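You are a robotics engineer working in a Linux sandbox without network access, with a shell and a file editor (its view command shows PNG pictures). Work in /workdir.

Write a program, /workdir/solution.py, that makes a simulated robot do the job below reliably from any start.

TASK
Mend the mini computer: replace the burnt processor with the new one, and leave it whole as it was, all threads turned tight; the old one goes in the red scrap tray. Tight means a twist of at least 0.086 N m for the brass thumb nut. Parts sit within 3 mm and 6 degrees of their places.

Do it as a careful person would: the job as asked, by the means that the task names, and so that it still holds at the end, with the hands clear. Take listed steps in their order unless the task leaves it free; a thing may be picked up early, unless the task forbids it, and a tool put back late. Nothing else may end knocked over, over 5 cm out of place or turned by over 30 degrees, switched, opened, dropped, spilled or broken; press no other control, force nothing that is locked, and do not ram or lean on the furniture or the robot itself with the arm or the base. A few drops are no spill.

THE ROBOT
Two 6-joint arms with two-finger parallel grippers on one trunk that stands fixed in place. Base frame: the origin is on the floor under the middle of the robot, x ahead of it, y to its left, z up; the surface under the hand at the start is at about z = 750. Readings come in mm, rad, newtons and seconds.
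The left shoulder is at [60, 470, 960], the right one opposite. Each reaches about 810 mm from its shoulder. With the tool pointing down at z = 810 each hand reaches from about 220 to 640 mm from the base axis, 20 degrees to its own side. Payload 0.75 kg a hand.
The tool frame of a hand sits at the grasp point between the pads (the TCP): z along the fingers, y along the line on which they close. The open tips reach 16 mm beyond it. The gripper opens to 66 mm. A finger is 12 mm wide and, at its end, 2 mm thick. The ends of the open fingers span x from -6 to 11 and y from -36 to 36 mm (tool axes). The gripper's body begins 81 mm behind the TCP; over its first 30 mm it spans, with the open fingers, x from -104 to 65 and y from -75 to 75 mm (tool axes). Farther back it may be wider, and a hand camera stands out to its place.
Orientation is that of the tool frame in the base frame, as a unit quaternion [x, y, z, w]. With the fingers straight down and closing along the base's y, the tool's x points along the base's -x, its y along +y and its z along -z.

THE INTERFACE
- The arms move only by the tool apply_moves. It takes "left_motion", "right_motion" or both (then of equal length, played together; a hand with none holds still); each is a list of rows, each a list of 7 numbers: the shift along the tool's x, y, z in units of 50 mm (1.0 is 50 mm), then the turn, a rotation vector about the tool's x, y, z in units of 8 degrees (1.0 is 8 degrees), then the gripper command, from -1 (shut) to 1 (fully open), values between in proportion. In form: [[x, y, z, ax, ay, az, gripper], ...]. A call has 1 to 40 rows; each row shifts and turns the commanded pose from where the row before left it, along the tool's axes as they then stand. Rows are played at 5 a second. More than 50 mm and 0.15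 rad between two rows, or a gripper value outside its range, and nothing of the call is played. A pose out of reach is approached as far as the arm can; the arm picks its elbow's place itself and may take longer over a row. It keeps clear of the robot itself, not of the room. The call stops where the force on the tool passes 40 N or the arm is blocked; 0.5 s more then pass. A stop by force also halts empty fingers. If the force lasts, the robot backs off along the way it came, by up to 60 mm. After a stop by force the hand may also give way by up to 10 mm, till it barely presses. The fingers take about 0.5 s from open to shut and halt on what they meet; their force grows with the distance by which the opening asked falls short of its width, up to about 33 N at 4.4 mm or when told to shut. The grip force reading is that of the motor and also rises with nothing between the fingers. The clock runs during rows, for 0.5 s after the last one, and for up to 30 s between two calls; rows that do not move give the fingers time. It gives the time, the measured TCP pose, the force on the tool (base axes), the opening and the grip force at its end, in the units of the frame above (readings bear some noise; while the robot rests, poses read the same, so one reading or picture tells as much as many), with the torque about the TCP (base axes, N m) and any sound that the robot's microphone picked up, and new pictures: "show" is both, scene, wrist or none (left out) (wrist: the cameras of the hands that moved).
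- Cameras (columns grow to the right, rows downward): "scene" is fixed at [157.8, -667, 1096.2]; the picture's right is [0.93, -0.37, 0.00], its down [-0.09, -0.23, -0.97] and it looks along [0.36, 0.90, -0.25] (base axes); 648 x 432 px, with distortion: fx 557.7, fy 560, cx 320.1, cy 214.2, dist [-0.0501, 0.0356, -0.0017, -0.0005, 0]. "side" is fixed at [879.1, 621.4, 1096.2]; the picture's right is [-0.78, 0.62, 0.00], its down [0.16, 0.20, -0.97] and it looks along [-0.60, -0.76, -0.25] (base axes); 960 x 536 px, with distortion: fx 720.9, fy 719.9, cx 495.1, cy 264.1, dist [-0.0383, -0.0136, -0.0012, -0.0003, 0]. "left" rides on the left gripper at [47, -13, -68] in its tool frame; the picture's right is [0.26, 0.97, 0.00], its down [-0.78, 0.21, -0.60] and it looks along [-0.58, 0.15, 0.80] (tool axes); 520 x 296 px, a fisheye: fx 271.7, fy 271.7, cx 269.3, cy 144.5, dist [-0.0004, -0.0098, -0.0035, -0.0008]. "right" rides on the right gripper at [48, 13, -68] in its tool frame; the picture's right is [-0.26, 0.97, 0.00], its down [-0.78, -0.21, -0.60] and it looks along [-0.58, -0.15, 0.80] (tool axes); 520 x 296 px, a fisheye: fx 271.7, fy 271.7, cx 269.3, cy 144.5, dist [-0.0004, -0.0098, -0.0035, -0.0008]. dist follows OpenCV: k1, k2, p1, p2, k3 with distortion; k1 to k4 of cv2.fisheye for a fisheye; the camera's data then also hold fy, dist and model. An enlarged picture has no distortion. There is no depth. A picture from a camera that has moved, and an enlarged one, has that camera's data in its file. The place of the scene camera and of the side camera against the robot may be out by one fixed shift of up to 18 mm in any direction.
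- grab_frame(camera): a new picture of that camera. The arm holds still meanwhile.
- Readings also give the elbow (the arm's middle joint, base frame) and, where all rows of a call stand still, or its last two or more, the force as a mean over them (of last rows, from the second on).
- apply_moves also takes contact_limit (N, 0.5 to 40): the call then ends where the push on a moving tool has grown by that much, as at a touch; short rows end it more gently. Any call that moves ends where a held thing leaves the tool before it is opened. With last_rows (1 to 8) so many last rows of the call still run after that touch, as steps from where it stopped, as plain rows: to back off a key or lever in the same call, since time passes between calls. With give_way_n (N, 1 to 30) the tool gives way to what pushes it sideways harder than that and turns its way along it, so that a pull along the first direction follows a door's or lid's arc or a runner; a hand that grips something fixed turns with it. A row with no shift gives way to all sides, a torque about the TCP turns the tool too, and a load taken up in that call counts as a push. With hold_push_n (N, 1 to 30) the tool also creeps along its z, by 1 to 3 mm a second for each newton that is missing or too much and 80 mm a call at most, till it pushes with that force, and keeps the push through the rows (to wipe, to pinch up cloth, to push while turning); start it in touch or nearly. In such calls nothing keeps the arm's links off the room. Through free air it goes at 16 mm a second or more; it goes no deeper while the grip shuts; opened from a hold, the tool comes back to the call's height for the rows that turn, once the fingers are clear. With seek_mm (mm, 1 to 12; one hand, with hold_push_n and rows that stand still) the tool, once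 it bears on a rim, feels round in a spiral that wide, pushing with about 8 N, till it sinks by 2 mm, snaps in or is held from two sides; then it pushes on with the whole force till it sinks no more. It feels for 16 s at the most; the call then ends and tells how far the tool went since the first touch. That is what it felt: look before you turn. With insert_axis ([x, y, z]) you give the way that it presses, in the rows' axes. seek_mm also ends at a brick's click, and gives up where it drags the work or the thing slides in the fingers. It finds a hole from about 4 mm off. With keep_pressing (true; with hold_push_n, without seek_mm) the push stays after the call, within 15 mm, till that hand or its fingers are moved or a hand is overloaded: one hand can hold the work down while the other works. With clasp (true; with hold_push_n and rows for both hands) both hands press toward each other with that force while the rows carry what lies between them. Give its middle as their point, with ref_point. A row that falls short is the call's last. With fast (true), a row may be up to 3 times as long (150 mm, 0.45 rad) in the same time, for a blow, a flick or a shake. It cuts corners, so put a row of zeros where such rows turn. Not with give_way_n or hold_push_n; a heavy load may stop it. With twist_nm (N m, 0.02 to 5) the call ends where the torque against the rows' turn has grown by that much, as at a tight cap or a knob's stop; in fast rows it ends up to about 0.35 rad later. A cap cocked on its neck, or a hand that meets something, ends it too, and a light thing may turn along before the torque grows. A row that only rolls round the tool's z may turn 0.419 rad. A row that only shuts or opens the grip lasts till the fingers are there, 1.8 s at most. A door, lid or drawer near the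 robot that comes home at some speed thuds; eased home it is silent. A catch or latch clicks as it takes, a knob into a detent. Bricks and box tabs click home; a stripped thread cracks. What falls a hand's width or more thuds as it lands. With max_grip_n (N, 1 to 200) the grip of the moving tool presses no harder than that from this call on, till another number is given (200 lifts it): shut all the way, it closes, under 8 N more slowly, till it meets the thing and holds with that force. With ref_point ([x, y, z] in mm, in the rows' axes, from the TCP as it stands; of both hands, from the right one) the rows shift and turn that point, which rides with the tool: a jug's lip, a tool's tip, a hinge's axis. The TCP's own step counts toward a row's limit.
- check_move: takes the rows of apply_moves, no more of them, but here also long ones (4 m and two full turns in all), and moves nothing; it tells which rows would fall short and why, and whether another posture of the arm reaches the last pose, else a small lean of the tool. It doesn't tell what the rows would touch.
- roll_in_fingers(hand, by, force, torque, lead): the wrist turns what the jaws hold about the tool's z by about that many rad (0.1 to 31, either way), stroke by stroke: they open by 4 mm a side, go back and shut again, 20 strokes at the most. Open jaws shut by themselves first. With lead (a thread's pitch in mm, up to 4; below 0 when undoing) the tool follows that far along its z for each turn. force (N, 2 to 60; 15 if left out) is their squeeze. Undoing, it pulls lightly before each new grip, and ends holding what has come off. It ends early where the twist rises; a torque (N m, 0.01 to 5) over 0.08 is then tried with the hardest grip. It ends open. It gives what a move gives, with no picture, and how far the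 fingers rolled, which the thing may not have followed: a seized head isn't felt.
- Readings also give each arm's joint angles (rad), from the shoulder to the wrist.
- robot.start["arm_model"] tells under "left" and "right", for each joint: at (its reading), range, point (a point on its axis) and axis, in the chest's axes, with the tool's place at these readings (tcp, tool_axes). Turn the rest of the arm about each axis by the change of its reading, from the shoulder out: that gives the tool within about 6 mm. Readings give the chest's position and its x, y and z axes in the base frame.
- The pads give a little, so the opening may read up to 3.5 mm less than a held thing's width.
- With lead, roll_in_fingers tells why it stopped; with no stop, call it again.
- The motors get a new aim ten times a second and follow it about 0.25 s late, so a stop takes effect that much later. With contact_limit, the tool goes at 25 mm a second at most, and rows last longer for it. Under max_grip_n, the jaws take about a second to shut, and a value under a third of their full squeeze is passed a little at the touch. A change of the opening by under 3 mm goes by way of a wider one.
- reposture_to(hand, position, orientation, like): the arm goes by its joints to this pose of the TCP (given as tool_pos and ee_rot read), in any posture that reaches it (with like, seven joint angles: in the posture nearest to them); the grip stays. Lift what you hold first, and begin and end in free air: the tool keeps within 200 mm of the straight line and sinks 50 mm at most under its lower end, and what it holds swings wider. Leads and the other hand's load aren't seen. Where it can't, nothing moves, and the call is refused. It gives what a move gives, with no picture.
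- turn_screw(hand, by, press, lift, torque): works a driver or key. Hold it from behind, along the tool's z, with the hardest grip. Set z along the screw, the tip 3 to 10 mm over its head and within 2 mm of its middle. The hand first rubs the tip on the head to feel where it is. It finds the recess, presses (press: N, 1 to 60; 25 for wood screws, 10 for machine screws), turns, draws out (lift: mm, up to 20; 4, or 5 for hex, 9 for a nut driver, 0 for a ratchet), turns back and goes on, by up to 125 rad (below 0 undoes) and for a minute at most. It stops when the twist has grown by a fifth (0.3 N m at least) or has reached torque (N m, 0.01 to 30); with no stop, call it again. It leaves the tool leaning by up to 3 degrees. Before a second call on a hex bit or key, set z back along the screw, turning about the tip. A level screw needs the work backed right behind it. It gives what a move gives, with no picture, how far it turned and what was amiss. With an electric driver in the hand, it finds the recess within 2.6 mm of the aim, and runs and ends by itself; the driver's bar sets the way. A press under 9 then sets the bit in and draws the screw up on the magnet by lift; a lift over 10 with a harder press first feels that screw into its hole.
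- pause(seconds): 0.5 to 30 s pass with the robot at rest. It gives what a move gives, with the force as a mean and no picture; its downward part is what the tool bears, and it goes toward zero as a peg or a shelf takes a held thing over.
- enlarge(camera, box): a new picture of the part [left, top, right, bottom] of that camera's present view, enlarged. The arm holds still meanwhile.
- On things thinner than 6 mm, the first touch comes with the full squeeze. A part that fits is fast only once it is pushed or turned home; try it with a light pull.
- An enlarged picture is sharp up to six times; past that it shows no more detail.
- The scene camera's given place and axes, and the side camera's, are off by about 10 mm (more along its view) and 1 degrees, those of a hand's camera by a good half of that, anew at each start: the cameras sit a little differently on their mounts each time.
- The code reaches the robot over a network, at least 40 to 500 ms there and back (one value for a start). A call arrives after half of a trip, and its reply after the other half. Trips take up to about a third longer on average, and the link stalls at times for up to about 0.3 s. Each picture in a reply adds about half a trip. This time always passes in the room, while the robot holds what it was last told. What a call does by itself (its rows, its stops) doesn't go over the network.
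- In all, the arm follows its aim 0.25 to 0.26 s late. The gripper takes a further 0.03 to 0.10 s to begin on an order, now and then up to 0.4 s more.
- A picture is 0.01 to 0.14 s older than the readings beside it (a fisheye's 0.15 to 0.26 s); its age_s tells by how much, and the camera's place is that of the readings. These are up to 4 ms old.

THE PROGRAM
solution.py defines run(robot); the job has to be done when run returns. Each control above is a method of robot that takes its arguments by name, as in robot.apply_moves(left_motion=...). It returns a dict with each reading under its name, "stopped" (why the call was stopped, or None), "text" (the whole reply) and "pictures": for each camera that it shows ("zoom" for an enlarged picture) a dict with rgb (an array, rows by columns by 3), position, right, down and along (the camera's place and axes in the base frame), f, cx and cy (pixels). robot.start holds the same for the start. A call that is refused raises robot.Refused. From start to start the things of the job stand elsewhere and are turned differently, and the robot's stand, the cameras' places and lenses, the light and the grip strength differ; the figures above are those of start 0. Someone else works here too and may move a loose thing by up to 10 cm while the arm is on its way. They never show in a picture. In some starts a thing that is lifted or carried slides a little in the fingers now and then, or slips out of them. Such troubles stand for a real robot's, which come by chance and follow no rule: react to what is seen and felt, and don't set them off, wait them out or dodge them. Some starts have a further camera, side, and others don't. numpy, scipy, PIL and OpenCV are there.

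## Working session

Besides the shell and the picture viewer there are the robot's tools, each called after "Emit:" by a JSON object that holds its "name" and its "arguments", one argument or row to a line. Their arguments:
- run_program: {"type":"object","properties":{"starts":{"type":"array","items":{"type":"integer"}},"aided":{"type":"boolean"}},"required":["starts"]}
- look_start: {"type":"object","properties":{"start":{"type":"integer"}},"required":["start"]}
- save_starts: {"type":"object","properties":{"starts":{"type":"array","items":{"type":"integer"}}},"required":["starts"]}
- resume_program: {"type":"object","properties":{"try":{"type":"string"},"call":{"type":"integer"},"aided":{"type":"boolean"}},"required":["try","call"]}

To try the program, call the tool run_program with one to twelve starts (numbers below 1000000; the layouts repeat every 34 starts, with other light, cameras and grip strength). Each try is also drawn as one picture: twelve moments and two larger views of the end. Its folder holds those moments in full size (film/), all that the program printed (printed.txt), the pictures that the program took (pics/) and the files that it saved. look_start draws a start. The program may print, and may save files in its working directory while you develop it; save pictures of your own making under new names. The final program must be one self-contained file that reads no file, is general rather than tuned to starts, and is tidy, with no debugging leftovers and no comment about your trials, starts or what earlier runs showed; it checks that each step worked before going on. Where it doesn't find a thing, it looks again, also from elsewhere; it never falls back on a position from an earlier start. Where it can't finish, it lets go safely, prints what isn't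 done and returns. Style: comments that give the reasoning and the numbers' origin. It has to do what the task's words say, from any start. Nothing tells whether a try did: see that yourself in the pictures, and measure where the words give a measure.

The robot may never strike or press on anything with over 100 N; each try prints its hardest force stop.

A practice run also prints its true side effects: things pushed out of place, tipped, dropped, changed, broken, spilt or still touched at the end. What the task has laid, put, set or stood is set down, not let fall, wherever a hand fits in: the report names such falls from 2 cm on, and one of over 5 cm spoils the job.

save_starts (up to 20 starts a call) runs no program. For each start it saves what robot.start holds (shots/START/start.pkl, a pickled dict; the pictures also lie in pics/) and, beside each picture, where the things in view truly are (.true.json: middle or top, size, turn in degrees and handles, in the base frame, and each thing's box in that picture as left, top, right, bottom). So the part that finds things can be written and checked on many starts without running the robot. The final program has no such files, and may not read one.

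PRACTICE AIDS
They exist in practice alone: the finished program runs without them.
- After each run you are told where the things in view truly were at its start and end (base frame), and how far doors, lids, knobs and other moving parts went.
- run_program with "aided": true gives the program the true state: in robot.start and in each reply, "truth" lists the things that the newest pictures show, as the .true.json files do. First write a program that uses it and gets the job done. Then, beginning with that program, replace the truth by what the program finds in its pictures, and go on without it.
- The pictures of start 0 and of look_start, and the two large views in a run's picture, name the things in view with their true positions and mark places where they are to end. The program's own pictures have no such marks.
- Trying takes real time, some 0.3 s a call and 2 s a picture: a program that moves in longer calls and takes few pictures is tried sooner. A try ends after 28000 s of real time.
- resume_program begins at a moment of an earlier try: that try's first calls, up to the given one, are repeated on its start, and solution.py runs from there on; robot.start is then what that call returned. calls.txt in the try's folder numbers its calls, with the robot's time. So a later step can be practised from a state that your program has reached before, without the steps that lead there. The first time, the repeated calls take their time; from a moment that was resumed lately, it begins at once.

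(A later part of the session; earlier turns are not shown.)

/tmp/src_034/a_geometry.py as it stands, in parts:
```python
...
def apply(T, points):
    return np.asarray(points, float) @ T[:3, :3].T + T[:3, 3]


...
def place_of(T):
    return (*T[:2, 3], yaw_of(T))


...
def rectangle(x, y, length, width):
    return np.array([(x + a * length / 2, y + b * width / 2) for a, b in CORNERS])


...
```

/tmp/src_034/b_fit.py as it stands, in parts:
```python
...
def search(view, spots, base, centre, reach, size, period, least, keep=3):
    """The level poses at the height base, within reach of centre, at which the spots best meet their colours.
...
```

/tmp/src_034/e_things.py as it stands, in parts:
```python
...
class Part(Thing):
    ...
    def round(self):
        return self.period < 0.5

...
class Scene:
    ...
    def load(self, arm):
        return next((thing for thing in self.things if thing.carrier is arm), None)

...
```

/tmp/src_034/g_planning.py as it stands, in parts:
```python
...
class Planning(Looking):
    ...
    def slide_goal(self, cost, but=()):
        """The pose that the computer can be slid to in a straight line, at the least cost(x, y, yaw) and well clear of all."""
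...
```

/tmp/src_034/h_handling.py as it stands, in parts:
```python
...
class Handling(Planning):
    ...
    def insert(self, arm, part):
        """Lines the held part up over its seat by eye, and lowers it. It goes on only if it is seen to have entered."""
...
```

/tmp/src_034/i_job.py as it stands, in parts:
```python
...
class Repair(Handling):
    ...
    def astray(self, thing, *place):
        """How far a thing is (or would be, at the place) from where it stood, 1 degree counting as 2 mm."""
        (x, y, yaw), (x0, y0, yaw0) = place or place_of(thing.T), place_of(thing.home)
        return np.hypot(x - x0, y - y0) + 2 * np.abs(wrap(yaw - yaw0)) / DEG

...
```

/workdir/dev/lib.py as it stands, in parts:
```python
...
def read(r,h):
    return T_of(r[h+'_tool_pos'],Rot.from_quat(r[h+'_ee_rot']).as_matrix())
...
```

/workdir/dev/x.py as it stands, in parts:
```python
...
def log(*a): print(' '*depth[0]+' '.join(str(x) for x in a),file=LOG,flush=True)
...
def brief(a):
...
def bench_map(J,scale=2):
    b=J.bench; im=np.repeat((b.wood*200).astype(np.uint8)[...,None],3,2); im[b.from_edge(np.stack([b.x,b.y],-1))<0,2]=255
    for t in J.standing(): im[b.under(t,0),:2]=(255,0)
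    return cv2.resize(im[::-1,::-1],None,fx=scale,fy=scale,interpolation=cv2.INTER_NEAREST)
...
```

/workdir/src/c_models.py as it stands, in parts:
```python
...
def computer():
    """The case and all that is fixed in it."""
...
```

View /tmp/m1.png

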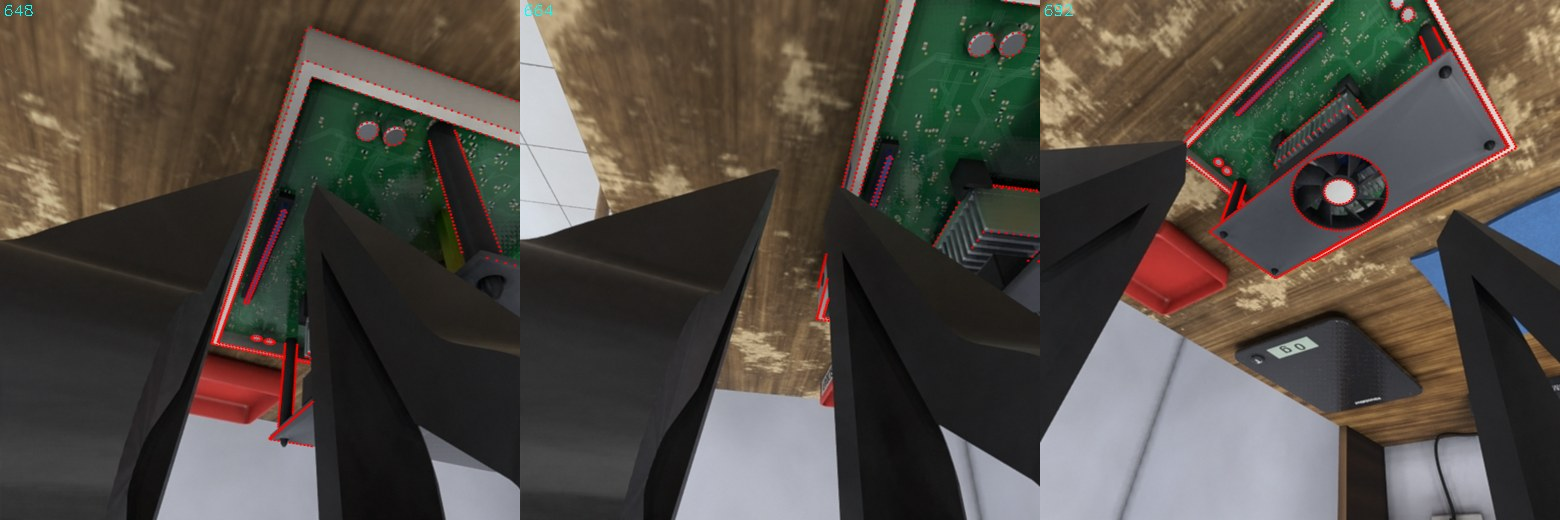

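```bash
cd /workdir; export OMP_NUM_THREADS=1 OPENBLAS_NUM_THREADS=1; cat > /tmp/sb.py <<'E'
import sys; sys.path.insert(0,'/workdir/dev')
from x import *
import glob,re
ims=[]
for r in sorted(glob.glob('/workdir/runs/03[34]_start*')):
    m=re.search(r'=== step 17 .* call (\d+)',open(r+'/log.txt').read())
    if not m: continue
    n,J,_=pickle.load(open(r+'/job_%03d.pkl'%int(m[1]),'rb'))
    if J.astray(J.computer)<25: continue
    g=J.slide_goal(lambda *p:3*J.astray(J.computer,*p))
    print(r[-3:],brief(J.computer.T),'home',brief(J.computer.home),'goal',brief(g),'%.0f'%J.astray(J.computer,*place_of(g)))
    if r[-3:] in sys.argv[1:]:
        im=bench_map(J,3)
        for T,c in((J.computer.home,(0,255,0)),(g,(255,0,255))):
            p=apply(T,np.c_[rectangle(0,0,*CASE),np.zeros(4)]); u=np.c_[im.shape[1]-(p[:,1]+400)/4*3,im.shape[0]-(p[:,0]-160)/4*3]
            cv2.polylines(im,[np.int32(u)],True,c,1)
        ims.append(im)
cv2.imwrite('/tmp/m.png',np.vstack([np.hstack(ims[:2]),np.hstack(ims[2:4])])[...,::-1])
E
python /tmp/sb.py 218 219 223 226; for s in 218 220 223 226; do echo == $s; awk '/=== step 17/,/=== step 18/' runs/034_start$s/log.txt | awk '/slide \[/{print} /gap [0-9]/{l=$0} /grip 14/{print l} /fit computer/&&p{print;p=0} /grip 14/{p=1} /PRINT/{print}' | cut -c1-135; done
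```

```text
204 [406.6 120.8 750.6]@-78 home [475.4  49.1 750.1]@-77 goal [490.6  54.8 750.4]@-78 18
205 [385.5  31.7 749.5]@-147 home [424.3 -41.7 749.9]@-132 goal [433.5 -40.3 749.8]@-135 15
206 [405.8  64.3 749.7]@-140 home [464.8  31.6 749.5]@-108 goal [465.8 -37.7 749.5]@-110 73
210 [421.6 101.  749.9]@-105 home [438.9  88.5 750. ]@-103 goal [439.6  89.  750. ]@-105 6
211 [444.6 103.4 750.4]@-113 home [467.8  82.1 750. ]@-96 goal [468.6  79.4 750. ]@-95 5
212 [384.3  85.4 750.3]@-91 home [465.4 -42.9 750. ]@-64 goal [474.3 -40.6 750.3]@-67 16
213 [310.2 129.3 749.1]@-96 home [323.3 114.  749.5]@-92 goal [322.2 111.3 749.5]@-90 7
214 [313.6  39.7 750.3]@-97 home [317.6  -2.7 750.2]@-93 goal [319.6  -2.3 750.2]@-97 10
216 [351.4  96.7 749.8]@-82 home [417.8  42.7 749.6]@-60 goal [417.4  42.7 749.6]@-64 8
217 [353.4 121.1 749.3]@-91 home [378.4  97.3 749.4]@-87 goal [377.4  97.1 749.4]@-85 5
218 [369.7  85.1 748.9]@-105 home [462.1  61.9 749.3]@-106 goal [459.7  31.1 749.3]@-105 32
219 [372.6  98.9 749.8]@-103 home [473.1 -58.4 749.7]@-95 goal [558.6 -57.1 749.8]@-79 119
220 [337.7  85.7 749.6]@-86 home [422.9  16.2 749.2]@-85 goal [421.7  13.7 749.5]@-80 13
222 [454.2 132.8 749.9]@-132 home [511.8  91.7 749.5]@-123 goal [508.2  48.8 749.5]@-126 48
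223 [389.6 117.4 750.2]@-83 home [500.6 -86.2 750. ]@-58 goal [527.6 -68.6 750. ]@-59 34
224 [474.1 182.7 750.6]@-132 home [489.7 143.1 750.1]@-137 goal [492.1 140.7 750.1]@-138 5
225 [424.1 128.  750.5]@-103 home [444.6 111.8 750. ]@-101 goal [442.1 110.  750. ]@-103 8
226 [392.9 141.3 749.6]@-85 home [454.1  97.  749.6]@-64 goal [422.9  33.3 749.6]@-79 100
== 218
 > 567 t933 slide [459.7  31.1 749.3]@-105
  580 move [382.2 -16.2 780.2]@-106 err [-13.2  -4.7   0.7] [0.8 1.3 2.3] F [1.4, -11.2, 9.6] gap 7.5
  583 fit computer 0.21/158 BAD [-5.5 -5.  -1.9] [ 1.6 -0.8  3.8] at [443.7  34.4 747.4]@-99 0.1s
 > 583 t956 slide [463.7  56.6 749.3]@-104
  594 move [388.8   8.3 785.8]@-104 err [-22.1 -11.8  -4.7] [0.1 1.  0.5] F [9.7, -26.6, -8.1] gap 5.8
  597 fit computer 0.25/193 BAD [-5.5  3.1 -2.2] [-0.3  1.   2.9] at [448.9  50.7 747.1]@-101 0.1s
 > 597 t976 slide [459.8  55.7 749.3]@-108
  608 move [380.6  10.8 783.6]@-108 err [-13.9  -8.2  -2.3] [-0.1  0.6  1.6] F [5.2, -16.4, -9.1] gap 5.3
  611 fit computer 0.24/199 BAD [-3.8  0.  -2.7] [0.1 0.3 4.9] at [449.3  52.5 746.7]@-101 0.2s
 > 611 t996 slide [463.1  52.5 749.3]@-105
  622 move [386.8   3.  784.6]@-105 err [-15.3  -3.5  -3.3] [0.7 1.  1.7] F [-18.2, 19.0, 2.1] gap 5.1
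  625 fit computer 0.54/176 BAD [-7.2 -9.6 -4.5] [-0.2  1.1 11.2] at [441.6  59.4 744.9]@-92 0.2s
 PRINT Setback: the computer isn't back in its place.
 > 630 t1022 slide [460.4  56.7 749.3]@-103
  641 move [385.1   5.1 780.7]@-103 err [-9.5 -6.7  0.6] [-0.3  0.4  2.3] F [10.7, -21.6, -3.7] gap 4.8
  644 fit computer 0.65/158  [ -2.  -10.5   0.4] [0.7 0.3 9.9] at [442.3  55.6 749.7]@-91 0.1s
 > 644 t1041 slide [460.3  55.6 749.3]@-103
  657 move [386.   3. 785.]@-103 err [-11.6  -4.3  -3. ] [0.3 0.8 2. ] F [2.2, -9.9, -9.1] gap 4.7
  660 fit computer 0.85/182  [-10.8  -8.8  -0.8] [0.5 0.  9.6] at [443.5  65.1 748.6]@-91 0.1s
 > 660 t1062 slide [461.5  59.1 749.3]@-103
  672 move [386.1   9.1 781.8]@-103 err [-10.5  -7.5  -0.1] [-0.4  0.3  2.4] F [11.1, -23.5, -5.8] gap 5.0
  675 fit computer 0.88/154  [ -8.6 -10.1   1.1] [ 0.9 -0.2  9.4] at [444.3  63.7 750.4]@-92 0.1s
 > 675 t1080 slide [462.3  57.7 749.3]@-104
  683 move [385.3   7.9 780. ]@-104 err [-9.3 -6.7  0.5] [-0.3  0.3  2.3] F [8.9, -18.3, -5.6] gap 4.9
  686 fit computer 0.82/171  [ -9.7 -11.5   0.4] [ 0.2 -0.  10. ] at [445.1  64.5 749.8]@-91 0.1s
 PRINT Setback: the computer isn't back in its place.
 > 691 t1102 slide [463.6  57.7 749.3]@-103
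  700 move [387.7   7.2 783.2]@-103 err [-11.3  -3.3  -2.5] [0.4 0.7 1.6] F [2.5, -9.7, -7.8] gap 4.4
  703 fit computer 0.65/168  [-5.3 -8.3 -3.4] [-0.2  2.1  7.8] at [447.1  62.6 745.9]@-94 0.1s
 > 703 t1119 slide [459.1  56.6 749.3]@-106
  715 move [381.    8.8 779.6]@-106 err [-4.6 -4.5  1.7] [-0.4  0.1  2.6] F [9.2, -17.5, -4.1] gap 5.0
  718 fit computer 0.29/194 BAD [ 1.1  3.  -1.5] [-0.   1.  -1.5] at [458.1  51.3 747.8]@-105 0.1s
 > 718 t1138 slide [459.2  54.8 749.3]@-105
  726 move [381.4   5.2 781.2]@-105 err [-3.9 -0.7 -0.2] [0.  0.5 3.2] F [-12.1, 14.7, 3.6] gap 4.2
  729 fit computer 0.70/214  [ 4.7 -7.7 -1.5] [ 0.2 -0.6  8.9] at [446.6  52.8 747.9]@-93 0.1s
== 220
 > 566 t964 slide [421.7  13.7 749.5]@-80
 PRINT Setback: the left arm was stopped: stopped in row 5 (left hand): the force on the tool passed its limit at 40 N (the readings ar
 > 579 t984 slide [427.7  14.  749.5]@-86
 PRINT Setback: the left arm was stopped: stopped in row 5 (left hand): the force on the tool passed its limit at 40 N (the readings ar
 > 592 t1005 slide [423.2  12.9 749.5]@-86
  602 move [355.6  64.2 781.6]@-85 err [-10.1  -0.   -0.1] [1.  1.  0.5] F [-17.3, 18.8, 9.4] gap 2.7
  605 fit computer 0.85/458  [-2.2  1.9 -0.9] [ 0.5 -0.2  0.3] at [417.7  13.8 748.6]@-85 0.2s
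== 223
 > 671 t975 slide [527.6 -68.6 750. ]@-59
  686 move [441.2 -50.9 783.6]@-59 err [8.5 7.8 0.6] [0.6 0.7 2.3] F [-17.3, 22.8, 9.5] gap 2.9
  689 fit computer 0.79/558  [-2.7  0.8 -0.2] [0.4 0.  0.8] at [538.  -57.4 749.8]@-56 0.2s
 > 689 t1001 slide [496.  -87.4 750. ]@-56
  700 move [401.1 -72.6 781.5]@-56 err [40.2 26.7  2.5] [ 0.2 -0.4  3.9] F [4.4, 9.6, 5.6] gap 2.7
  703 fit computer 0.91/234  [-1.7 -5.9 -1.6] [0.3 0.4 2. ] at [528.5 -58.9 748.4]@-50 0.2s
 > 703 t1019 slide [498.5 -82.9 750. ]@-56
  712 move [404.3 -69.9 782.3]@-56 err [30.9 18.6  1.3] [-0.3 -0.4  4.4] F [11.6, -7.9, -10.5] gap 2.8
  715 fit computer 0.89/270  [-1.6 -2.2 -0.6] [0.3 0.3 1.9] at [524.7 -60.  749.4]@-50 0.2s
 > 715 t1035 slide [500.7 -84.  750. ]@-56
  723 move [405.8 -70.7 782.7]@-56 err [24.7 16.9  1.2] [-0.3 -0.   4.6] F [-7.0, 18.2, 6.1] gap 3.1
  726 fit computer 0.88/284  [-1.5  0.2 -0.5] [0.1 0.3 2.4] at [522.9 -61.4 749.5]@-49 0.2s
 PRINT Setback: the computer isn't back in its place.
 > 731 t1054 slide [499.1 -85.9 750. ]@-61
  739 move [406.9 -64.8 782.1]@-61 err [21.4 12.6  2.1] [-0.5 -0.2  4.5] F [18.7, -21.8, -8.2] gap 3.8
  742 fit computer 0.86/311  [-6.1  3.   0.2] [0.1 0.5 5.5] at [518.5 -62.7 750.2]@-51 0.2s
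 > 742 t1068 slide [500.5 -86.7 750. ]@-57
  751 move [407.7 -72.5 780.3]@-57 err [20.6 13.7  3.8] [-0.2  0.3  4.4] F [-15.5, 27.5, 10.4] gap 3.1
  754 fit computer 0.87/288  [-3.1  1.8 -0.1] [0.  0.3 2.7] at [519.1 -65.7 749.9]@-49 0.2s
 > 754 t1083 slide [501.1 -83.7 750. ]@-55
  762 move [407.1 -71.7 782.6]@-55 err [19.3 11.9  0.8] [-0.3  0.1  4.6] F [17.0, -20.8, -6.8] gap 2.9
  765 fit computer 0.86/315  [-1.7 -1.2 -0.8] [-0.1  0.4  2.5] at [516.5 -67.1 749.2]@-48 0.2s
== 226
 > 586 t853 slide [422.9  33.3 749.6]@-79
  597 move [347.9  76.4 784.6]@-79 err [ 7.3 14.3 -4.2] [1.4 0.7 3.9] F [-9.4, 18.8, 2.9] gap 3.0
  600 fit computer 0.86/470  [-3.7  1.7 -1.4] [-0.2  0.3  2.4] at [434.5  53.8 748.2]@-73 0.2s
 > 600 t871 slide [416.5  53.8 749.6]@-91
  608 move [346.8 115.4 780. ]@-90 err [5.7 0.1 1.5] [-0.6 -0.6  3. ] F [13.0, -15.2, -7.3] gap 3.3
  611 fit computer 0.84/606  [-5.6  4.5 -0.4] [ 0.7 -0.1  4.2] at [425.9  63.  749.2]@-83 0.2s
 > 611 t884 slide [407.9  87.  749.6]@-77
  619 move [356.   13.3 781.5]@-77 err [-4.1 -5.4 -1.5] [-0.3 -0.  -3.2] F [14.4, -22.6, -8.0] gap 4.1
  622 fit computer 0.88/185  [ 9.6  8.9 -1.8] [-0.2 -0.1 -7.5] at [416.1  73.8 747.8]@-88 0.1s
 > 622 t896 slide [422.1  97.8 749.6]@-64
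  631 move [392.6  11.5 782.9]@-64 err [-18.6 -14.1  -2.7] [-0.2  0.5 -4.7] F [-14.3, 12.8, -0.7] gap 5.1
  634 fit computer 0.79/222  [10.7 11.8 -1.1] [ 0.3 -0.1 -7.4] at [426.2  79.  748.5]@-76 0.1s
 PRINT Setback: the computer isn't back in its place.
 > 639 t916 slide [419.9  96.3 749.6]@-64
  650 move [388.8  11.3 781.8]@-64 err [-12.3 -10.2  -1.4] [-0.4 -0.1 -4.2] F [14.7, -27.1, -7.7] gap 4.6
  653 fit computer 0.74/194  [ 5.3  9.6 -0.3] [ 0.5 -0.1 -8. ] at [423.6  85.9 749.3]@-76 0.2s
 > 653 t932 slide [435.6  91.9 749.6]@-64
  662 move [408.9   5.  781.3]@-64 err [-15.7 -12.9  -1. ] [-0.2  0.4 -4.2] F [-17.7, 20.4, 3.9] gap 2.4
  665 fit computer 0.90/173  [ 3.4  2.3 -0.5] [-0.1  0.3  0.1] at [432.3  77.  749.1]@-68 0.2s
 > 665 t946 slide [444.3  95.  749.6]@-62
  679 move [419.5   8.1 780.5]@-62 err [-22.8 -16.6  -0.6] [-0.   0.3 -5. ] F [8.0, -19.1, 6.8] gap 2.9
  682 fit computer 0.87/185  [ 2.9  2.2 -1.8] [-0.6  0.   0.6] at [434.4  77.2 747.8]@-67 0.1s
```

View /tmp/m.png

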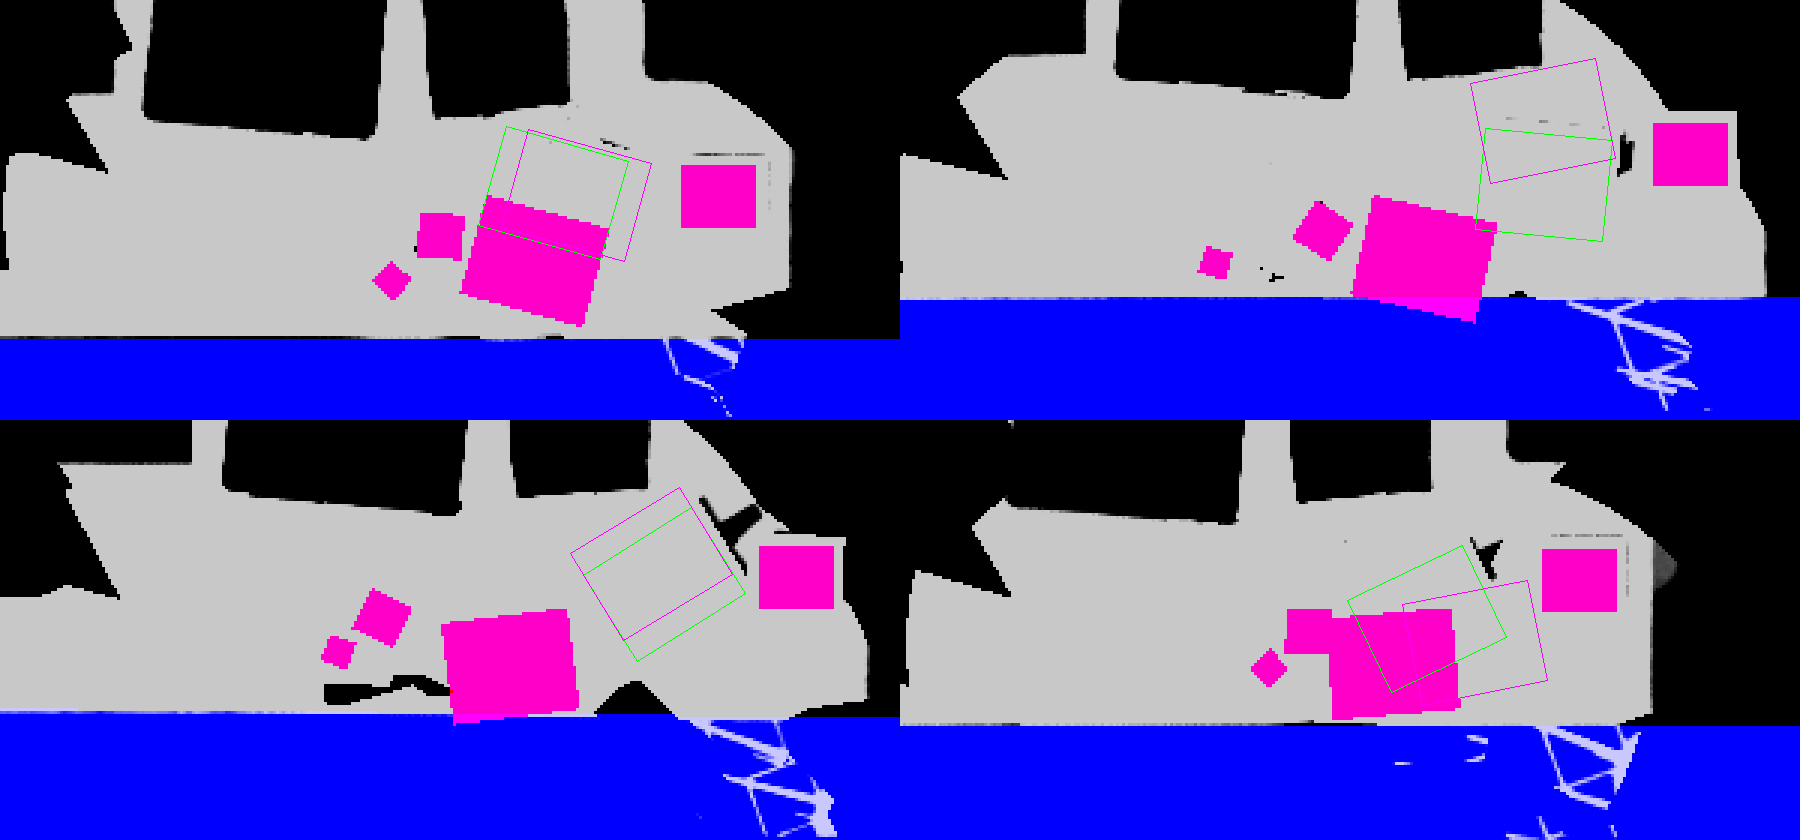

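```bash
cd /workdir; cat > /tmp/dr.py <<'E'
import re,glob,numpy as np
np.set_printoptions(precision=2,suppress=True,linewidth=200)
rows={}
for r in sorted(glob.glob('/workdir/runs/03[34]_start*')):
    last=None; kind=None; step=0; tot={}; h=0
    for l in open(r+'/log.txt'):
        m=re.match(r'=== step (\d+)',l)
        if m: step=int(m[1])
        m=re.search(r'fit nut\d.*SEAT \[\s*\S+\s+\S+\s+(\S+?)\s*\]',l)
        if m and 'BAD' not in l: h=float(m[1])
        m=re.search(r'roll (\S+) (\{.*\}) -> (\S+).*gap (\S+)',l)
        if m and float(m[4])<20: kind=('un' if m[2]=='{}' else 'down' if float(m[3])>2.5 else 'stop',h<1.8)
        m=re.search(r'fit computer \S+  .* at \[\s*(\S+)\s+(\S+)\s+\S+\s*\]@(\S+)',l)
        if m:
            p=np.array([float(m[1]),float(m[2])])
            if last is not None:
                u=(p-(60,470)); u/=np.linalg.norm(u); d=p-last; d=np.array([d@u,d@(-u[1],u[0])])
                if kind and np.linalg.norm(d)<12: rows.setdefault((r[14:17],)+kind,[]).append(d)
                if 2<=step<=16: tot[step]=tot.get(step,0)+d
            last=p; kind=None
    print(r[-3:],'total',sum(tot.values()).round(),'unscrew',(tot.get(3,0)+tot.get(4,0)).round(),'screw',np.round(sum(tot.get(k,0) for k in(12,13,14,15))))
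for k,v in sorted(rows.items()): print(k,len(v),np.mean(v,0),np.std(v,0))
E
python /tmp/dr.py; python - <<'E'
import pickle; s=pickle.load(open('/workdir/shots/0/start.pkl','rb')); print(s['arm_model']['left']['range'])
E
```

```text
204 total [-23.  -0.] unscrew [-17.  -0.] screw [-8.  0.]
205 total [-18.   1.] unscrew [-11.  -2.] screw [-10.   4.]
206 total [-19.   4.] unscrew [-13.   2.] screw [-7.  3.]
207 total [-11.  -8.] unscrew [-9.  2.] screw [-13.  -2.]
208 total [-16.  -3.] unscrew [-6.  1.] screw [-11.  -3.]
209 total [-17.  -1.] unscrew [-8.  1.] screw [-9.  1.]
210 total [-21.  -4.] unscrew [-8. -1.] screw [-14.  -0.]
211 total [-8. -2.] unscrew [ 1. -1.] screw [-10.   0.]
212 total [-20.  -5.] unscrew [-11.  -2.] screw [-9. -4.]
213 total [-20.  -1.] unscrew [-8.  1.] screw [-11.  -1.]
214 total [-23.  14.] unscrew [-9.  0.] screw [-17.  16.]
215 total [-53. 262.] unscrew [-8. -1.] screw [-46. 264.]
216 total [-37.  -7.] unscrew [-20.  -2.] screw [-17.  -4.]
217 total [-35.  -3.] unscrew [-24.   0.] screw [-12.  -3.]
218 total [-36.  -5.] unscrew [-16.  -5.] screw [-20.   1.]
219 total [-41.  -8.] unscrew [-23.  -3.] screw [-18.  -2.]
220 total [-41.  -9.] unscrew [-24.  -5.] screw [-18.  -2.]
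221 total [-16.  -9.] unscrew [-16. -10.] screw [ 1. -1.]
222 total [-36.   3.] unscrew [-16.   2.] screw [-19.   3.]
223 total [-37.  -1.] unscrew [-29.  -1.] screw [-10.   0.]
224 total [-35.  23.] unscrew [-16.  11.] screw [-20.  12.]
225 total [-26.  -2.] unscrew [-16.  -2.] screw [-11.   2.]
226 total [-44.  -4.] unscrew [-24.   1.] screw [-23.  -3.]
227 total [-22. -18.] unscrew [-40.  -2.] screw [ 18. -15.]
('033', 'down', False) 132 [-0.45 -0.13] [0.74 0.61]
('033', 'down', True) 48 [-0.73 -0.05] [0.64 0.71]
('033', 'stop', True) 64 [-0.42  0.09] [1.3  2.51]
('033', 'un', False) 108 [-0.5   0.01] [0.89 0.56]
('033', 'un', True) 101 [-0.55  0.04] [1.07 0.65]
('034', 'down', False) 115 [-0.42 -0.12] [0.67 0.55]
('034', 'down', True) 36 [-1.63  0.35] [0.92 1.64]
('034', 'stop', True) 49 [-0.65 -0.27] [1.34 0.85]
('034', 'un', False) 142 [-0.23  0.12] [1.15 0.73]
('034', 'un', True) 102 [-2.22 -0.04] [1.15 1.33]
[[-3.05433, 3.05433], [-1.81514, 1.22173], [0.0, 0.0], [0.03491, 3.10669], [-3.05433, 3.05433], [-1.8326, 2.19911], [-3.05433, 3.05433]]
```

```bash
cd /workdir; sed -n '84,100p' runs/034_start222/log.txt | cut -c1-170; for s in 216 217 218 219 220 222 223 224 225 226; do grep -n PRINT runs/034_start$s/log.txt | grep -v "back in its" | sed "s/^/$s:/" | cut -c1-130; done
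```

```text
   49 move [475.4 101.2 840.8]@-129 err [-0.1 -4.5  2. ] [-0.7 -0.8 -0.5] F [-5.1, 4.6, 2.7]
   50 move [475.4 101.2 840.8]@-129 err [-1.3 -1.9 -0.2] [-0.1 -0.1  0. ] F [-9.8, 8.7, 0.0]
   51 move [475.4 101.2 840.8]@-129 err [-0.4 -0.5 -1.3] [-0. -0. -0.] F [-9.0, 6.4, 0.6]
   52 fit computer 0.97/315  [ 0.2 -0.8 -0.8] [-0.3  0.2 -0. ] at [479.6 108.  749.1]@-129 0.1s
   52 fit fan bracket 0.84/285  [-0.   0.1 -0.1] [ 0.1 -0.  -0. ]  SEAT [ 0.   0.  -0.1] tilt 0.1 yaw -0.1 0.1s
   53 move [474.8 101.4 827.6]@-129 err [-0.8  0.1 -0.3] [-0.1 -0.  -0.1] F [2.6, -2.2, 4.2]
   54 grip 0 -> 56.3 32.4 moved [ 0.3 -0.3 -0. ]
   ## 55 apply_moves {} ['heard: pop']
   ## 56 apply_moves {} ['heard: snap']
   56 move [474.3 101.2 827.3]@-129 err [-0.4  0.4 -0.4] [-0.  -0.   0.2] F [0.4, -2.0, 4.0] gap 56.3
   TROUBLE the fan bracket is caught
  TROUBLE the fan bracket is caught
 PRINT Setback: the fan bracket is caught.
 > 56 t75 recover fan bracket
  58 grip 64.3 -> 64.4 0.0 moved [ 0.2 -0.2 -0.3]
  59 move [474.  101.4 846.6]@-129 err [-1.9  1.8 -9.9] [0.5 0.6 0.2] F [0.5, -0.3, -6.3]
  > 59 t78 refind L computer
217:480: PRINT Setback: the clamp bar doesn't sit in its place.
219:785: PRINT Setback: the fan bracket isn't seen where it should be.
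219:860: PRINT Setback: the left arm was stopped: stopped in row 3 (left hand): the force on the tool passed its limit at 40 N (th
219:877: PRINT Setback: the left arm was stopped: stopped in row 4 (left hand): the force on the tool passed its limit at 40 N (th
220:799: PRINT Setback: the left arm was stopped: stopped in row 5 (left hand): the force on the tool passed its limit at 40 N (th
220:816: PRINT Setback: the left arm was stopped: stopped in row 5 (left hand): the force on the tool passed its limit at 40 N (th
222:96: PRINT Setback: the fan bracket is caught.
223:107: PRINT Setback: the left arm was stopped: stopped in row 5 (left hand): the held thing left the tool; the commanded pose i
223:510: PRINT Setback: the heat sink doesn't go all the way down.
```

```bash
cd /workdir; sed -n '468,492p' runs/034_start217/log.txt | cut -c1-175; echo; sed -n '484,512p' runs/034_start223/log.txt | grep -v "fit computer" | cut -c1-175; echo;  sed -n '768,800p' runs/034_start219/log.txt | cut -c1-175
```

```text
  320 fit clamp bar 0.69/137  [-0.1  0.2  0.1] [-0.3 -0.3  0.1] hand [  7.1   0.2 -17.4] [-0.3 -0.7  0.1] SEAT [ 0.7  0.3 22.8] tilt 0.5 yaw 0.2 0.2s
  321 move [363.3 121.6 828.5]@-88 err [-0.6  1.4 -2. ] [ 0.5  0.1 -0.3] F [-2.0, 1.6, 2.9] gap 10.8
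  322 fit computer 0.92/281  [-0.6 -0.8 -0.9] [-0.2  0.1 -0. ] at [362.8 115.3 748.7]@-88 0.2s
  322 fit clamp bar 0.76/137  [ 0.   0.1 -0.1] [-0.4  0.1  0. ] hand [  7.1   0.1 -17.4] [-0.4 -0.6  0. ] SEAT [-1.1  0.2 13.3] tilt 0.5 yaw -0.3 0.1s
  323 move [362.5 122.1 810.2]@-88 err [ 0.5 -1.1  3. ] [ 0.3  0.2 -0.1] F [-1.7, 2.4, 11.7] gap 10.8
  324 fit computer 0.91/263  [0.8 0.  0.6] [-0.3  0.1  0. ] at [362.9 114.5 749.2]@-88 0.5s
  324 fit clamp bar 0.78/110  [0.5 0.  0.5] [-0.3 -0.4 -0.1] hand [  7.6   0.  -17. ] [-0.3 -1.  -0.1] SEAT [ 0.7  0.2 -0.1] tilt 0.2 yaw -0.2 0.1s
 > 324 t456 let_go L clamp bar computer
  325 grip 25.9 -> 25.7 0.0 moved [-0.3  0.3  0.3]
  326 move [362.8 121.  832.5]@-88 err [ 1.3 -1.4  0.4] [-0.1 -0.1  0.3] F [0.2, 0.3, -7.8]
  327 fit computer 0.93/426  [0.  0.2 0.2] [-0.2  0.  -0.1] at [363.1 114.5 749.5]@-88 0.2s
  327 fit clamp bar 0.79/222  [-0.6 -0.2  1.9] [ 1.1 -1.3 -0. ]  SEAT [0.2 0.1 1.8] tilt 1.7 yaw -0.3 0.1s
 PRINT Setback: the clamp bar doesn't sit in its place.
 > 327 t460 recover clamp bar
  329 move [364.2 119.2 852.9]@-87 err [ 0.   0.3 -1.9] [0.1 0.1 0. ] F [0.5, -0.3, -7.3]
  > 329 t462 refind L computer
   330 move [324.4 128.5 934.5]@-50 err [-0.6  0.  -0.4] [-0.1 -0.2 -0.2] F [8.7, -10.4, -1.8]
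   331 grip 66.0 -> 65.5 0.3 moved [ 0.1 -0.7  0.6]
   332 fit computer 0.92/1182  [-0.3  0.2 -0.2] [-0.2  0.   0.1] at [363.2 114.8 749.2]@-87 0.4s
  > 332 t466 refind L clamp bar
   333 move [334.6 123.9 919.6]@-49 err [ 0.2  1.1 -1.7] [0.2 0.4 0.3] F [-6.8, 8.4, -0.2]
   334 fit computer 0.93/1040  [0.5 0.4 0.5] [-0.2 -0.1 -0.1] at [363.6 114.4 749.7]@-88 0.3s
   334 fit clamp bar 0.85/253  [ 0.5 -0.  -0.7] [-0.1  0.1  0.1]  SEAT [0.7 0.1 1.1] tilt 0.1 yaw -0.1 0.1s
< attempt True
=== step 12 put in a thumb nut call 334 t 468.0

  337 fit heat sink 0.86/566  [ 0.   0.1 -0.1] [0.2 0.1 0. ] hand [ -2.8   0.1 -25.2] [0.2 0.5 0. ] SEAT [-0.1  3.3 23.8] tilt 1.5 yaw -0.8 0.1s
  338 move [398.1 108.7 811.8]@-82 err [ 1.1  3.4 -1.1] [ 0.6 -0.6 -0.6] F [1.4, -2.5, 3.9] gap 55.1
  339 move [398.1 108.7 811.8]@-82 err [ 0.6  3.2 -0.3] [ 0.7 -0.3  0.7] F [-10.8, 10.0, 0.7] gap 55.1
  340 move [398.1 108.7 811.8]@-82 err [ 1.6 -0.7  0.4] [ 0.1 -0.1 -0.4] F [-9.4, 8.7, 0.6] gap 55.1
  341 move [398.1 108.7 811.8]@-82 err [ 1.4 -0.5  0.2] [ 0.1 -0.1  0.2] F [9.4, -10.7, -7.1] gap 55.1
  342 move [398.1 108.7 811.8]@-82 err [-0.5  1.5 -0.6] [0.  0.  0.3] F [11.9, -12.5, -6.4] gap 55.1
  343 move [398.1 108.7 811.8]@-82 err [-0.3  1.3 -0. ] [ 0.   0.  -0.2] F [-9.3, 10.0, 0.3] gap 55.1
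  344 fit heat sink 0.86/566  [-0.   0.1  0. ] [0.3 0.1 0.1] hand [ -2.9   0.1 -25.1] [0.3 0.5 0.1] SEAT [-1.1  0.8 11.8] tilt 0.2 yaw -0.1 0.1s
  345 move [397.3 108.8 803. ]@-82 err [ 2.  -0.8  0.3] [-0.2 -0.2  0.5] F [-8.0, 9.1, 1.8] gap 55.1
  346 fit heat sink 0.86/565  [ 0.   0.1 -0. ] [ 0.3 -0.   0. ] hand [ -2.8   0.1 -25.2] [0.3 0.5 0. ] SEAT [1.1 1.5 3.2] tilt 0.2 yaw 0.5 0.1s
  347 move [397.7 108.8 797.1]@-82 err [ 1.7 -0.6  6.1] [-0.2 -0.4 -0.1] F [0.3, -0.4, 13.7] gap 55.1
  348 fit heat sink 0.86/565  [-0.   0.1  0. ] [0.3 0.  0. ] hand [ -2.8   0.1 -25.2] [0.3 0.5 0. ] SEAT [1.1 1.1 2.5] tilt 0.4 yaw -0.2 0.1s
  349 move [398.3 109.2 794.7]@-82 err [ 0.4 -1.5  8.2] [-0.3 -0.6 -0.3] F [1.0, -1.8, 18.7] gap 55.1
  350 fit heat sink 0.87/566  [-0.   0.1  0. ] [0.3 0.  0. ] hand [ -2.8   0.1 -25.2] [0.3 0.5 0. ] SEAT [1.  1.  2.4] tilt 0.6 yaw -0.3 0.1s
  351 move [397.9 108.5 790.5]@-82 err [ 1.1  0.4 11.8] [-0.1 -0.5 -0.2] F [-4.3, 4.4, 21.6] gap 55.1
  352 fit heat sink 0.86/566  [-0.   0.1  0. ] [0.3 0.  0. ] hand [ -2.9   0.1 -25.2] [0.3 0.5 0. ] SEAT [0.9 0.8 2.2] tilt 0.6 yaw -0.3 0.1s
  353 move [398.2 109.6 786.1]@-82 err [ 0.7 -0.9 15.7] [-0.4 -0.6 -0.3] F [-8.1, 7.8, 26.6] gap 55.1
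  354 fit heat sink 0.86/566  [-0.   0.1  0. ] [0.3 0.  0. ] hand [ -2.9   0.1 -25.1] [0.3 0.6 0. ] SEAT [0.8 0.7 2.1] tilt 0.7 yaw -0.3 0.1s
  TROUBLE the heat sink doesn't go all the way down
 PRINT Setback: the heat sink doesn't go all the way down.
 > 354 t531 recover heat sink
  356 move [398.1 108.2 819.4]@-82 err [0.2 0.4 0.3] [-0.4  0.1  0. ] F [0.7, -1.0, -8.8] gap 55.1

  552 move [382.  146.7 823.1]@109 err [-0.8 -1.1  1.4] [-0.3 -0.   0.2] F [10.5, -11.0, -4.9]
  553 move [382.  146.7 823.1]@109 err [ 0.   0.5 -0.4] [ 0.   0.1 -0.3] F [-8.6, 9.1, 2.0]
  554 grip 0 -> 16.9 33.1 moved [-0.5 -0.5  0. ]
  ## 555 apply_moves {'twist_nm': 0.13} ['stopped in row 3 (left hand): the torque grew by the amount asked; the commanded pose is now the measured one']
  555 roll 2.70 {'twist_nm': 0.13} -> -2.162 [0.02, -0.11, -0.28] gap 16.3
  556 grip 28 -> 28.5 0.1 moved [-0.1 -0.1 -0. ]
 557 move [383.7 148.2 844.3]@78 err [-0.1  0.4  0.3] [ 0.  -0.   0.3] F [1.0, 0.1, -7.6]
 558 fit computer 0.88/340  [-0.3  0.4 -0.2] [ 0.4 -0.  -0.1] at [373.6 100.1 749.7]@-103 0.2s
 558 fit nut0 0.76/123  [ 0.2 -0.   0.5] [ 0.2  0.2 -0. ]  SEAT [0.1 0.  0.2] tilt 0.3 yaw 0.0 0.1s
< attempt True
=== step 16 put in the fan bracket call 558 t 855.1
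> 558 t855 attempt put_in fan bracket
 > 558 t855 take L fan bracket
  559 move [486.6 335.8 801.7]@-17 err [-6.1 -1.2 -0.3] [-0.6  0.4  0.2] F [3.0, -0.2, 4.8]
  560 fit fan bracket 0.19/292 BAD [-4.2 -2.6 -0.3] [ 0.1  0.1 -1.3]  0.2s
  560 fit fan bracket 0.31/279 BAD [17.7 21.7  5.3] [-2.7  3.9  9.1]  0.4s
  TROUBLE the fan bracket isn't seen where it should be
 PRINT Setback: the fan bracket isn't seen where it should be.
 > 560 t860 recover fan bracket
  562 move [480.6 334.9 821.4]@-17 err [-1.3  0.4 -0.2] [-0.   0.  -0.1] F [0.0, 0.5, -7.7]
  > 562 t863 refind L computer
   563 move [328.9 122.7 936.7]@-50 err [ 4.9 -4.6  2.3] [ 0.3 -1.1 -0.3] F [1.2, -0.4, -7.0]
   564 fit computer 0.89/1204  [1.6 0.1 0.7] [ 0.2 -0.2  0.1] at [373.3  98.5 750.4]@-103 0.3s
  > 564 t867 refind L fan bracket
   565 move [431.1 333.4 902.6]@-17 err [-7.6  3.5  1.5] [-0.2  0.2  0.3] F [12.6, -4.6, -1.2]
   566 fit fan bracket 0.28/403 BAD [-3.1  6.8 -0.8] [ 1.6  1.2 -2.2]  0.2s
   566 fit fan bracket 0.32/403 BAD [13.5 -3.5  9.1] [-0.8 -6.4 10.6]  0.4s
   567 move [442.  307.2 902.6]@17 err [-0.   1.4 -4.3] [ 0.3  0.5 -0.1] F [-11.5, 4.9, -0.6]
   568 fit fan bracket 0.30/403 BAD [-1.6  3.1  1.5] [1.3 1.2 3.2]  0.3s
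   568 fit fan bracket 0.34/403 BAD [-3.9 27.   3.7] [-5.6  5.5  4.3]  0.4s
   > 568 t873 seek L fan bracket
    569 move [454.4 410.8 924.3]@-87 err [-0.4  1.2  3.9] [-0.3 -0.8 -0. ] F [13.7, -0.8, -1.4]
    570 fit computer 0.85/1018  [-0.7 -0.5 -1.3] [-0.3  0.3  0. ] at [373.   99.3 749. ]@-103 0.2s
```

```bash
cd /workdir; grep -n "SEAT\|^===\|PRINT" runs/034_start223/log.txt | awk -F: '$1>425 && $1<600' | sed 's/\] \[.*SEAT/] SEAT/' | cut -c1-120 | sed -n '1,48p'
```

```text
430:=== step 9 put in the new processor call 301 t 464.5
450:  315 fit new processor 0.80/213  [ 0.  -0.1 -1.9] SEAT [-0.9  1.1 15.6] tilt 0.6 yaw -0.1 0.1s
453:  317 fit new processor 0.81/213  [ 0.2 -0.  -0.1] SEAT [-0.1  0.8  5.6] tilt 0.4 yaw 0.1 0.1s
456:  319 fit new processor 0.88/181  [ 0. -0.  0.] SEAT [0.4 0.3 0.2] tilt 0.3 yaw 0.1 0.1s
461:  322 fit new processor 0.84/245  [-0.1 -0.   0.2] SEAT [0.2 0.2 0.4] tilt 0.4 yaw 0.1 0.1s
465: 325 fit new processor 0.86/216  [ 0.1  0.1 -0.5] SEAT [ 0.3  0.3 -0.1] tilt 0.9 yaw -0.1 0.0s
469:=== step 10 put in the heat sink call 325 t 493.9
485:  337 fit heat sink 0.86/566  [ 0.   0.1 -0.1] SEAT [-0.1  3.3 23.8] tilt 1.5 yaw -0.8 0.1s
493:  344 fit heat sink 0.86/566  [-0.   0.1  0. ] SEAT [-1.1  0.8 11.8] tilt 0.2 yaw -0.1 0.1s
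496:  346 fit heat sink 0.86/565  [ 0.   0.1 -0. ] SEAT [1.1 1.5 3.2] tilt 0.2 yaw 0.5 0.1s
499:  348 fit heat sink 0.86/565  [-0.   0.1  0. ] SEAT [1.1 1.1 2.5] tilt 0.4 yaw -0.2 0.1s
502:  350 fit heat sink 0.87/566  [-0.   0.1  0. ] SEAT [1.  1.  2.4] tilt 0.6 yaw -0.3 0.1s
505:  352 fit heat sink 0.86/566  [-0.   0.1  0. ] SEAT [0.9 0.8 2.2] tilt 0.6 yaw -0.3 0.1s
508:  354 fit heat sink 0.86/566  [-0.   0.1  0. ] SEAT [0.8 0.7 2.1] tilt 0.7 yaw -0.3 0.1s
510: PRINT Setback: the heat sink doesn't go all the way down.
513:  357 fit heat sink 0.87/566  [-0.2  0.1  0.6] SEAT [ 0.7 -0.1 20.5] tilt 0.5 yaw -0.1 0.2s
543:  379 fit heat sink 0.84/566  [-0.   0.  -0.1] SEAT [ 0.2  2.5 23.7] tilt 0.7 yaw -0.1 0.1s
549:  384 fit heat sink 0.85/566  [-0.  0. -0.] SEAT [ 0.1  0.1 11.2] tilt 0.0 yaw 0.1 0.1s
552:  386 fit heat sink 0.85/562  [ 0.  0. -0.] SEAT [-0.1  0.2  3.3] tilt 0.0 yaw 0.1 0.1s
555:  388 fit heat sink 0.86/562  [-0.   0.1  0. ] SEAT [0.2 0.4 0. ] tilt 0.1 yaw 0.1 0.1s
560:  391 fit heat sink 0.90/572  [0. 0. 0.] SEAT [0.2 0.4 0.1] tilt 0.3 yaw 0.0 0.1s
562:=== step 11 put in the clamp bar call 391 t 581.9
576:  401 fit clamp bar 0.74/213  [ 0.1  0.  -1.3] SEAT [ 0.4 -0.4 30.1] tilt 1.1 yaw 0.6 0.1s
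580:  404 fit clamp bar 0.76/213  [ 0.   0.  -0.1] SEAT [-0.  -0.9 23.7] tilt 0.2 yaw 0.3 0.1s
583:  406 fit clamp bar 0.70/212  [-0.1 -0.1  0.8] SEAT [-0.4 -0.2 17.1] tilt 0.8 yaw -0.0 0.1s
586:  408 fit clamp bar 0.76/187  [-0.1 -0.1 -0.2] SEAT [ 0.4 -0.5  0.5] tilt 0.1 yaw -0.1 0.1s
591:  411 fit clamp bar 0.86/242  [ 0.1 -0.  -0.3] SEAT [ 0.5 -0.5  0.2] tilt 0.5 yaw -0.1 0.1s
593:=== step 12 put in a thumb nut call 411 t 605.5
```

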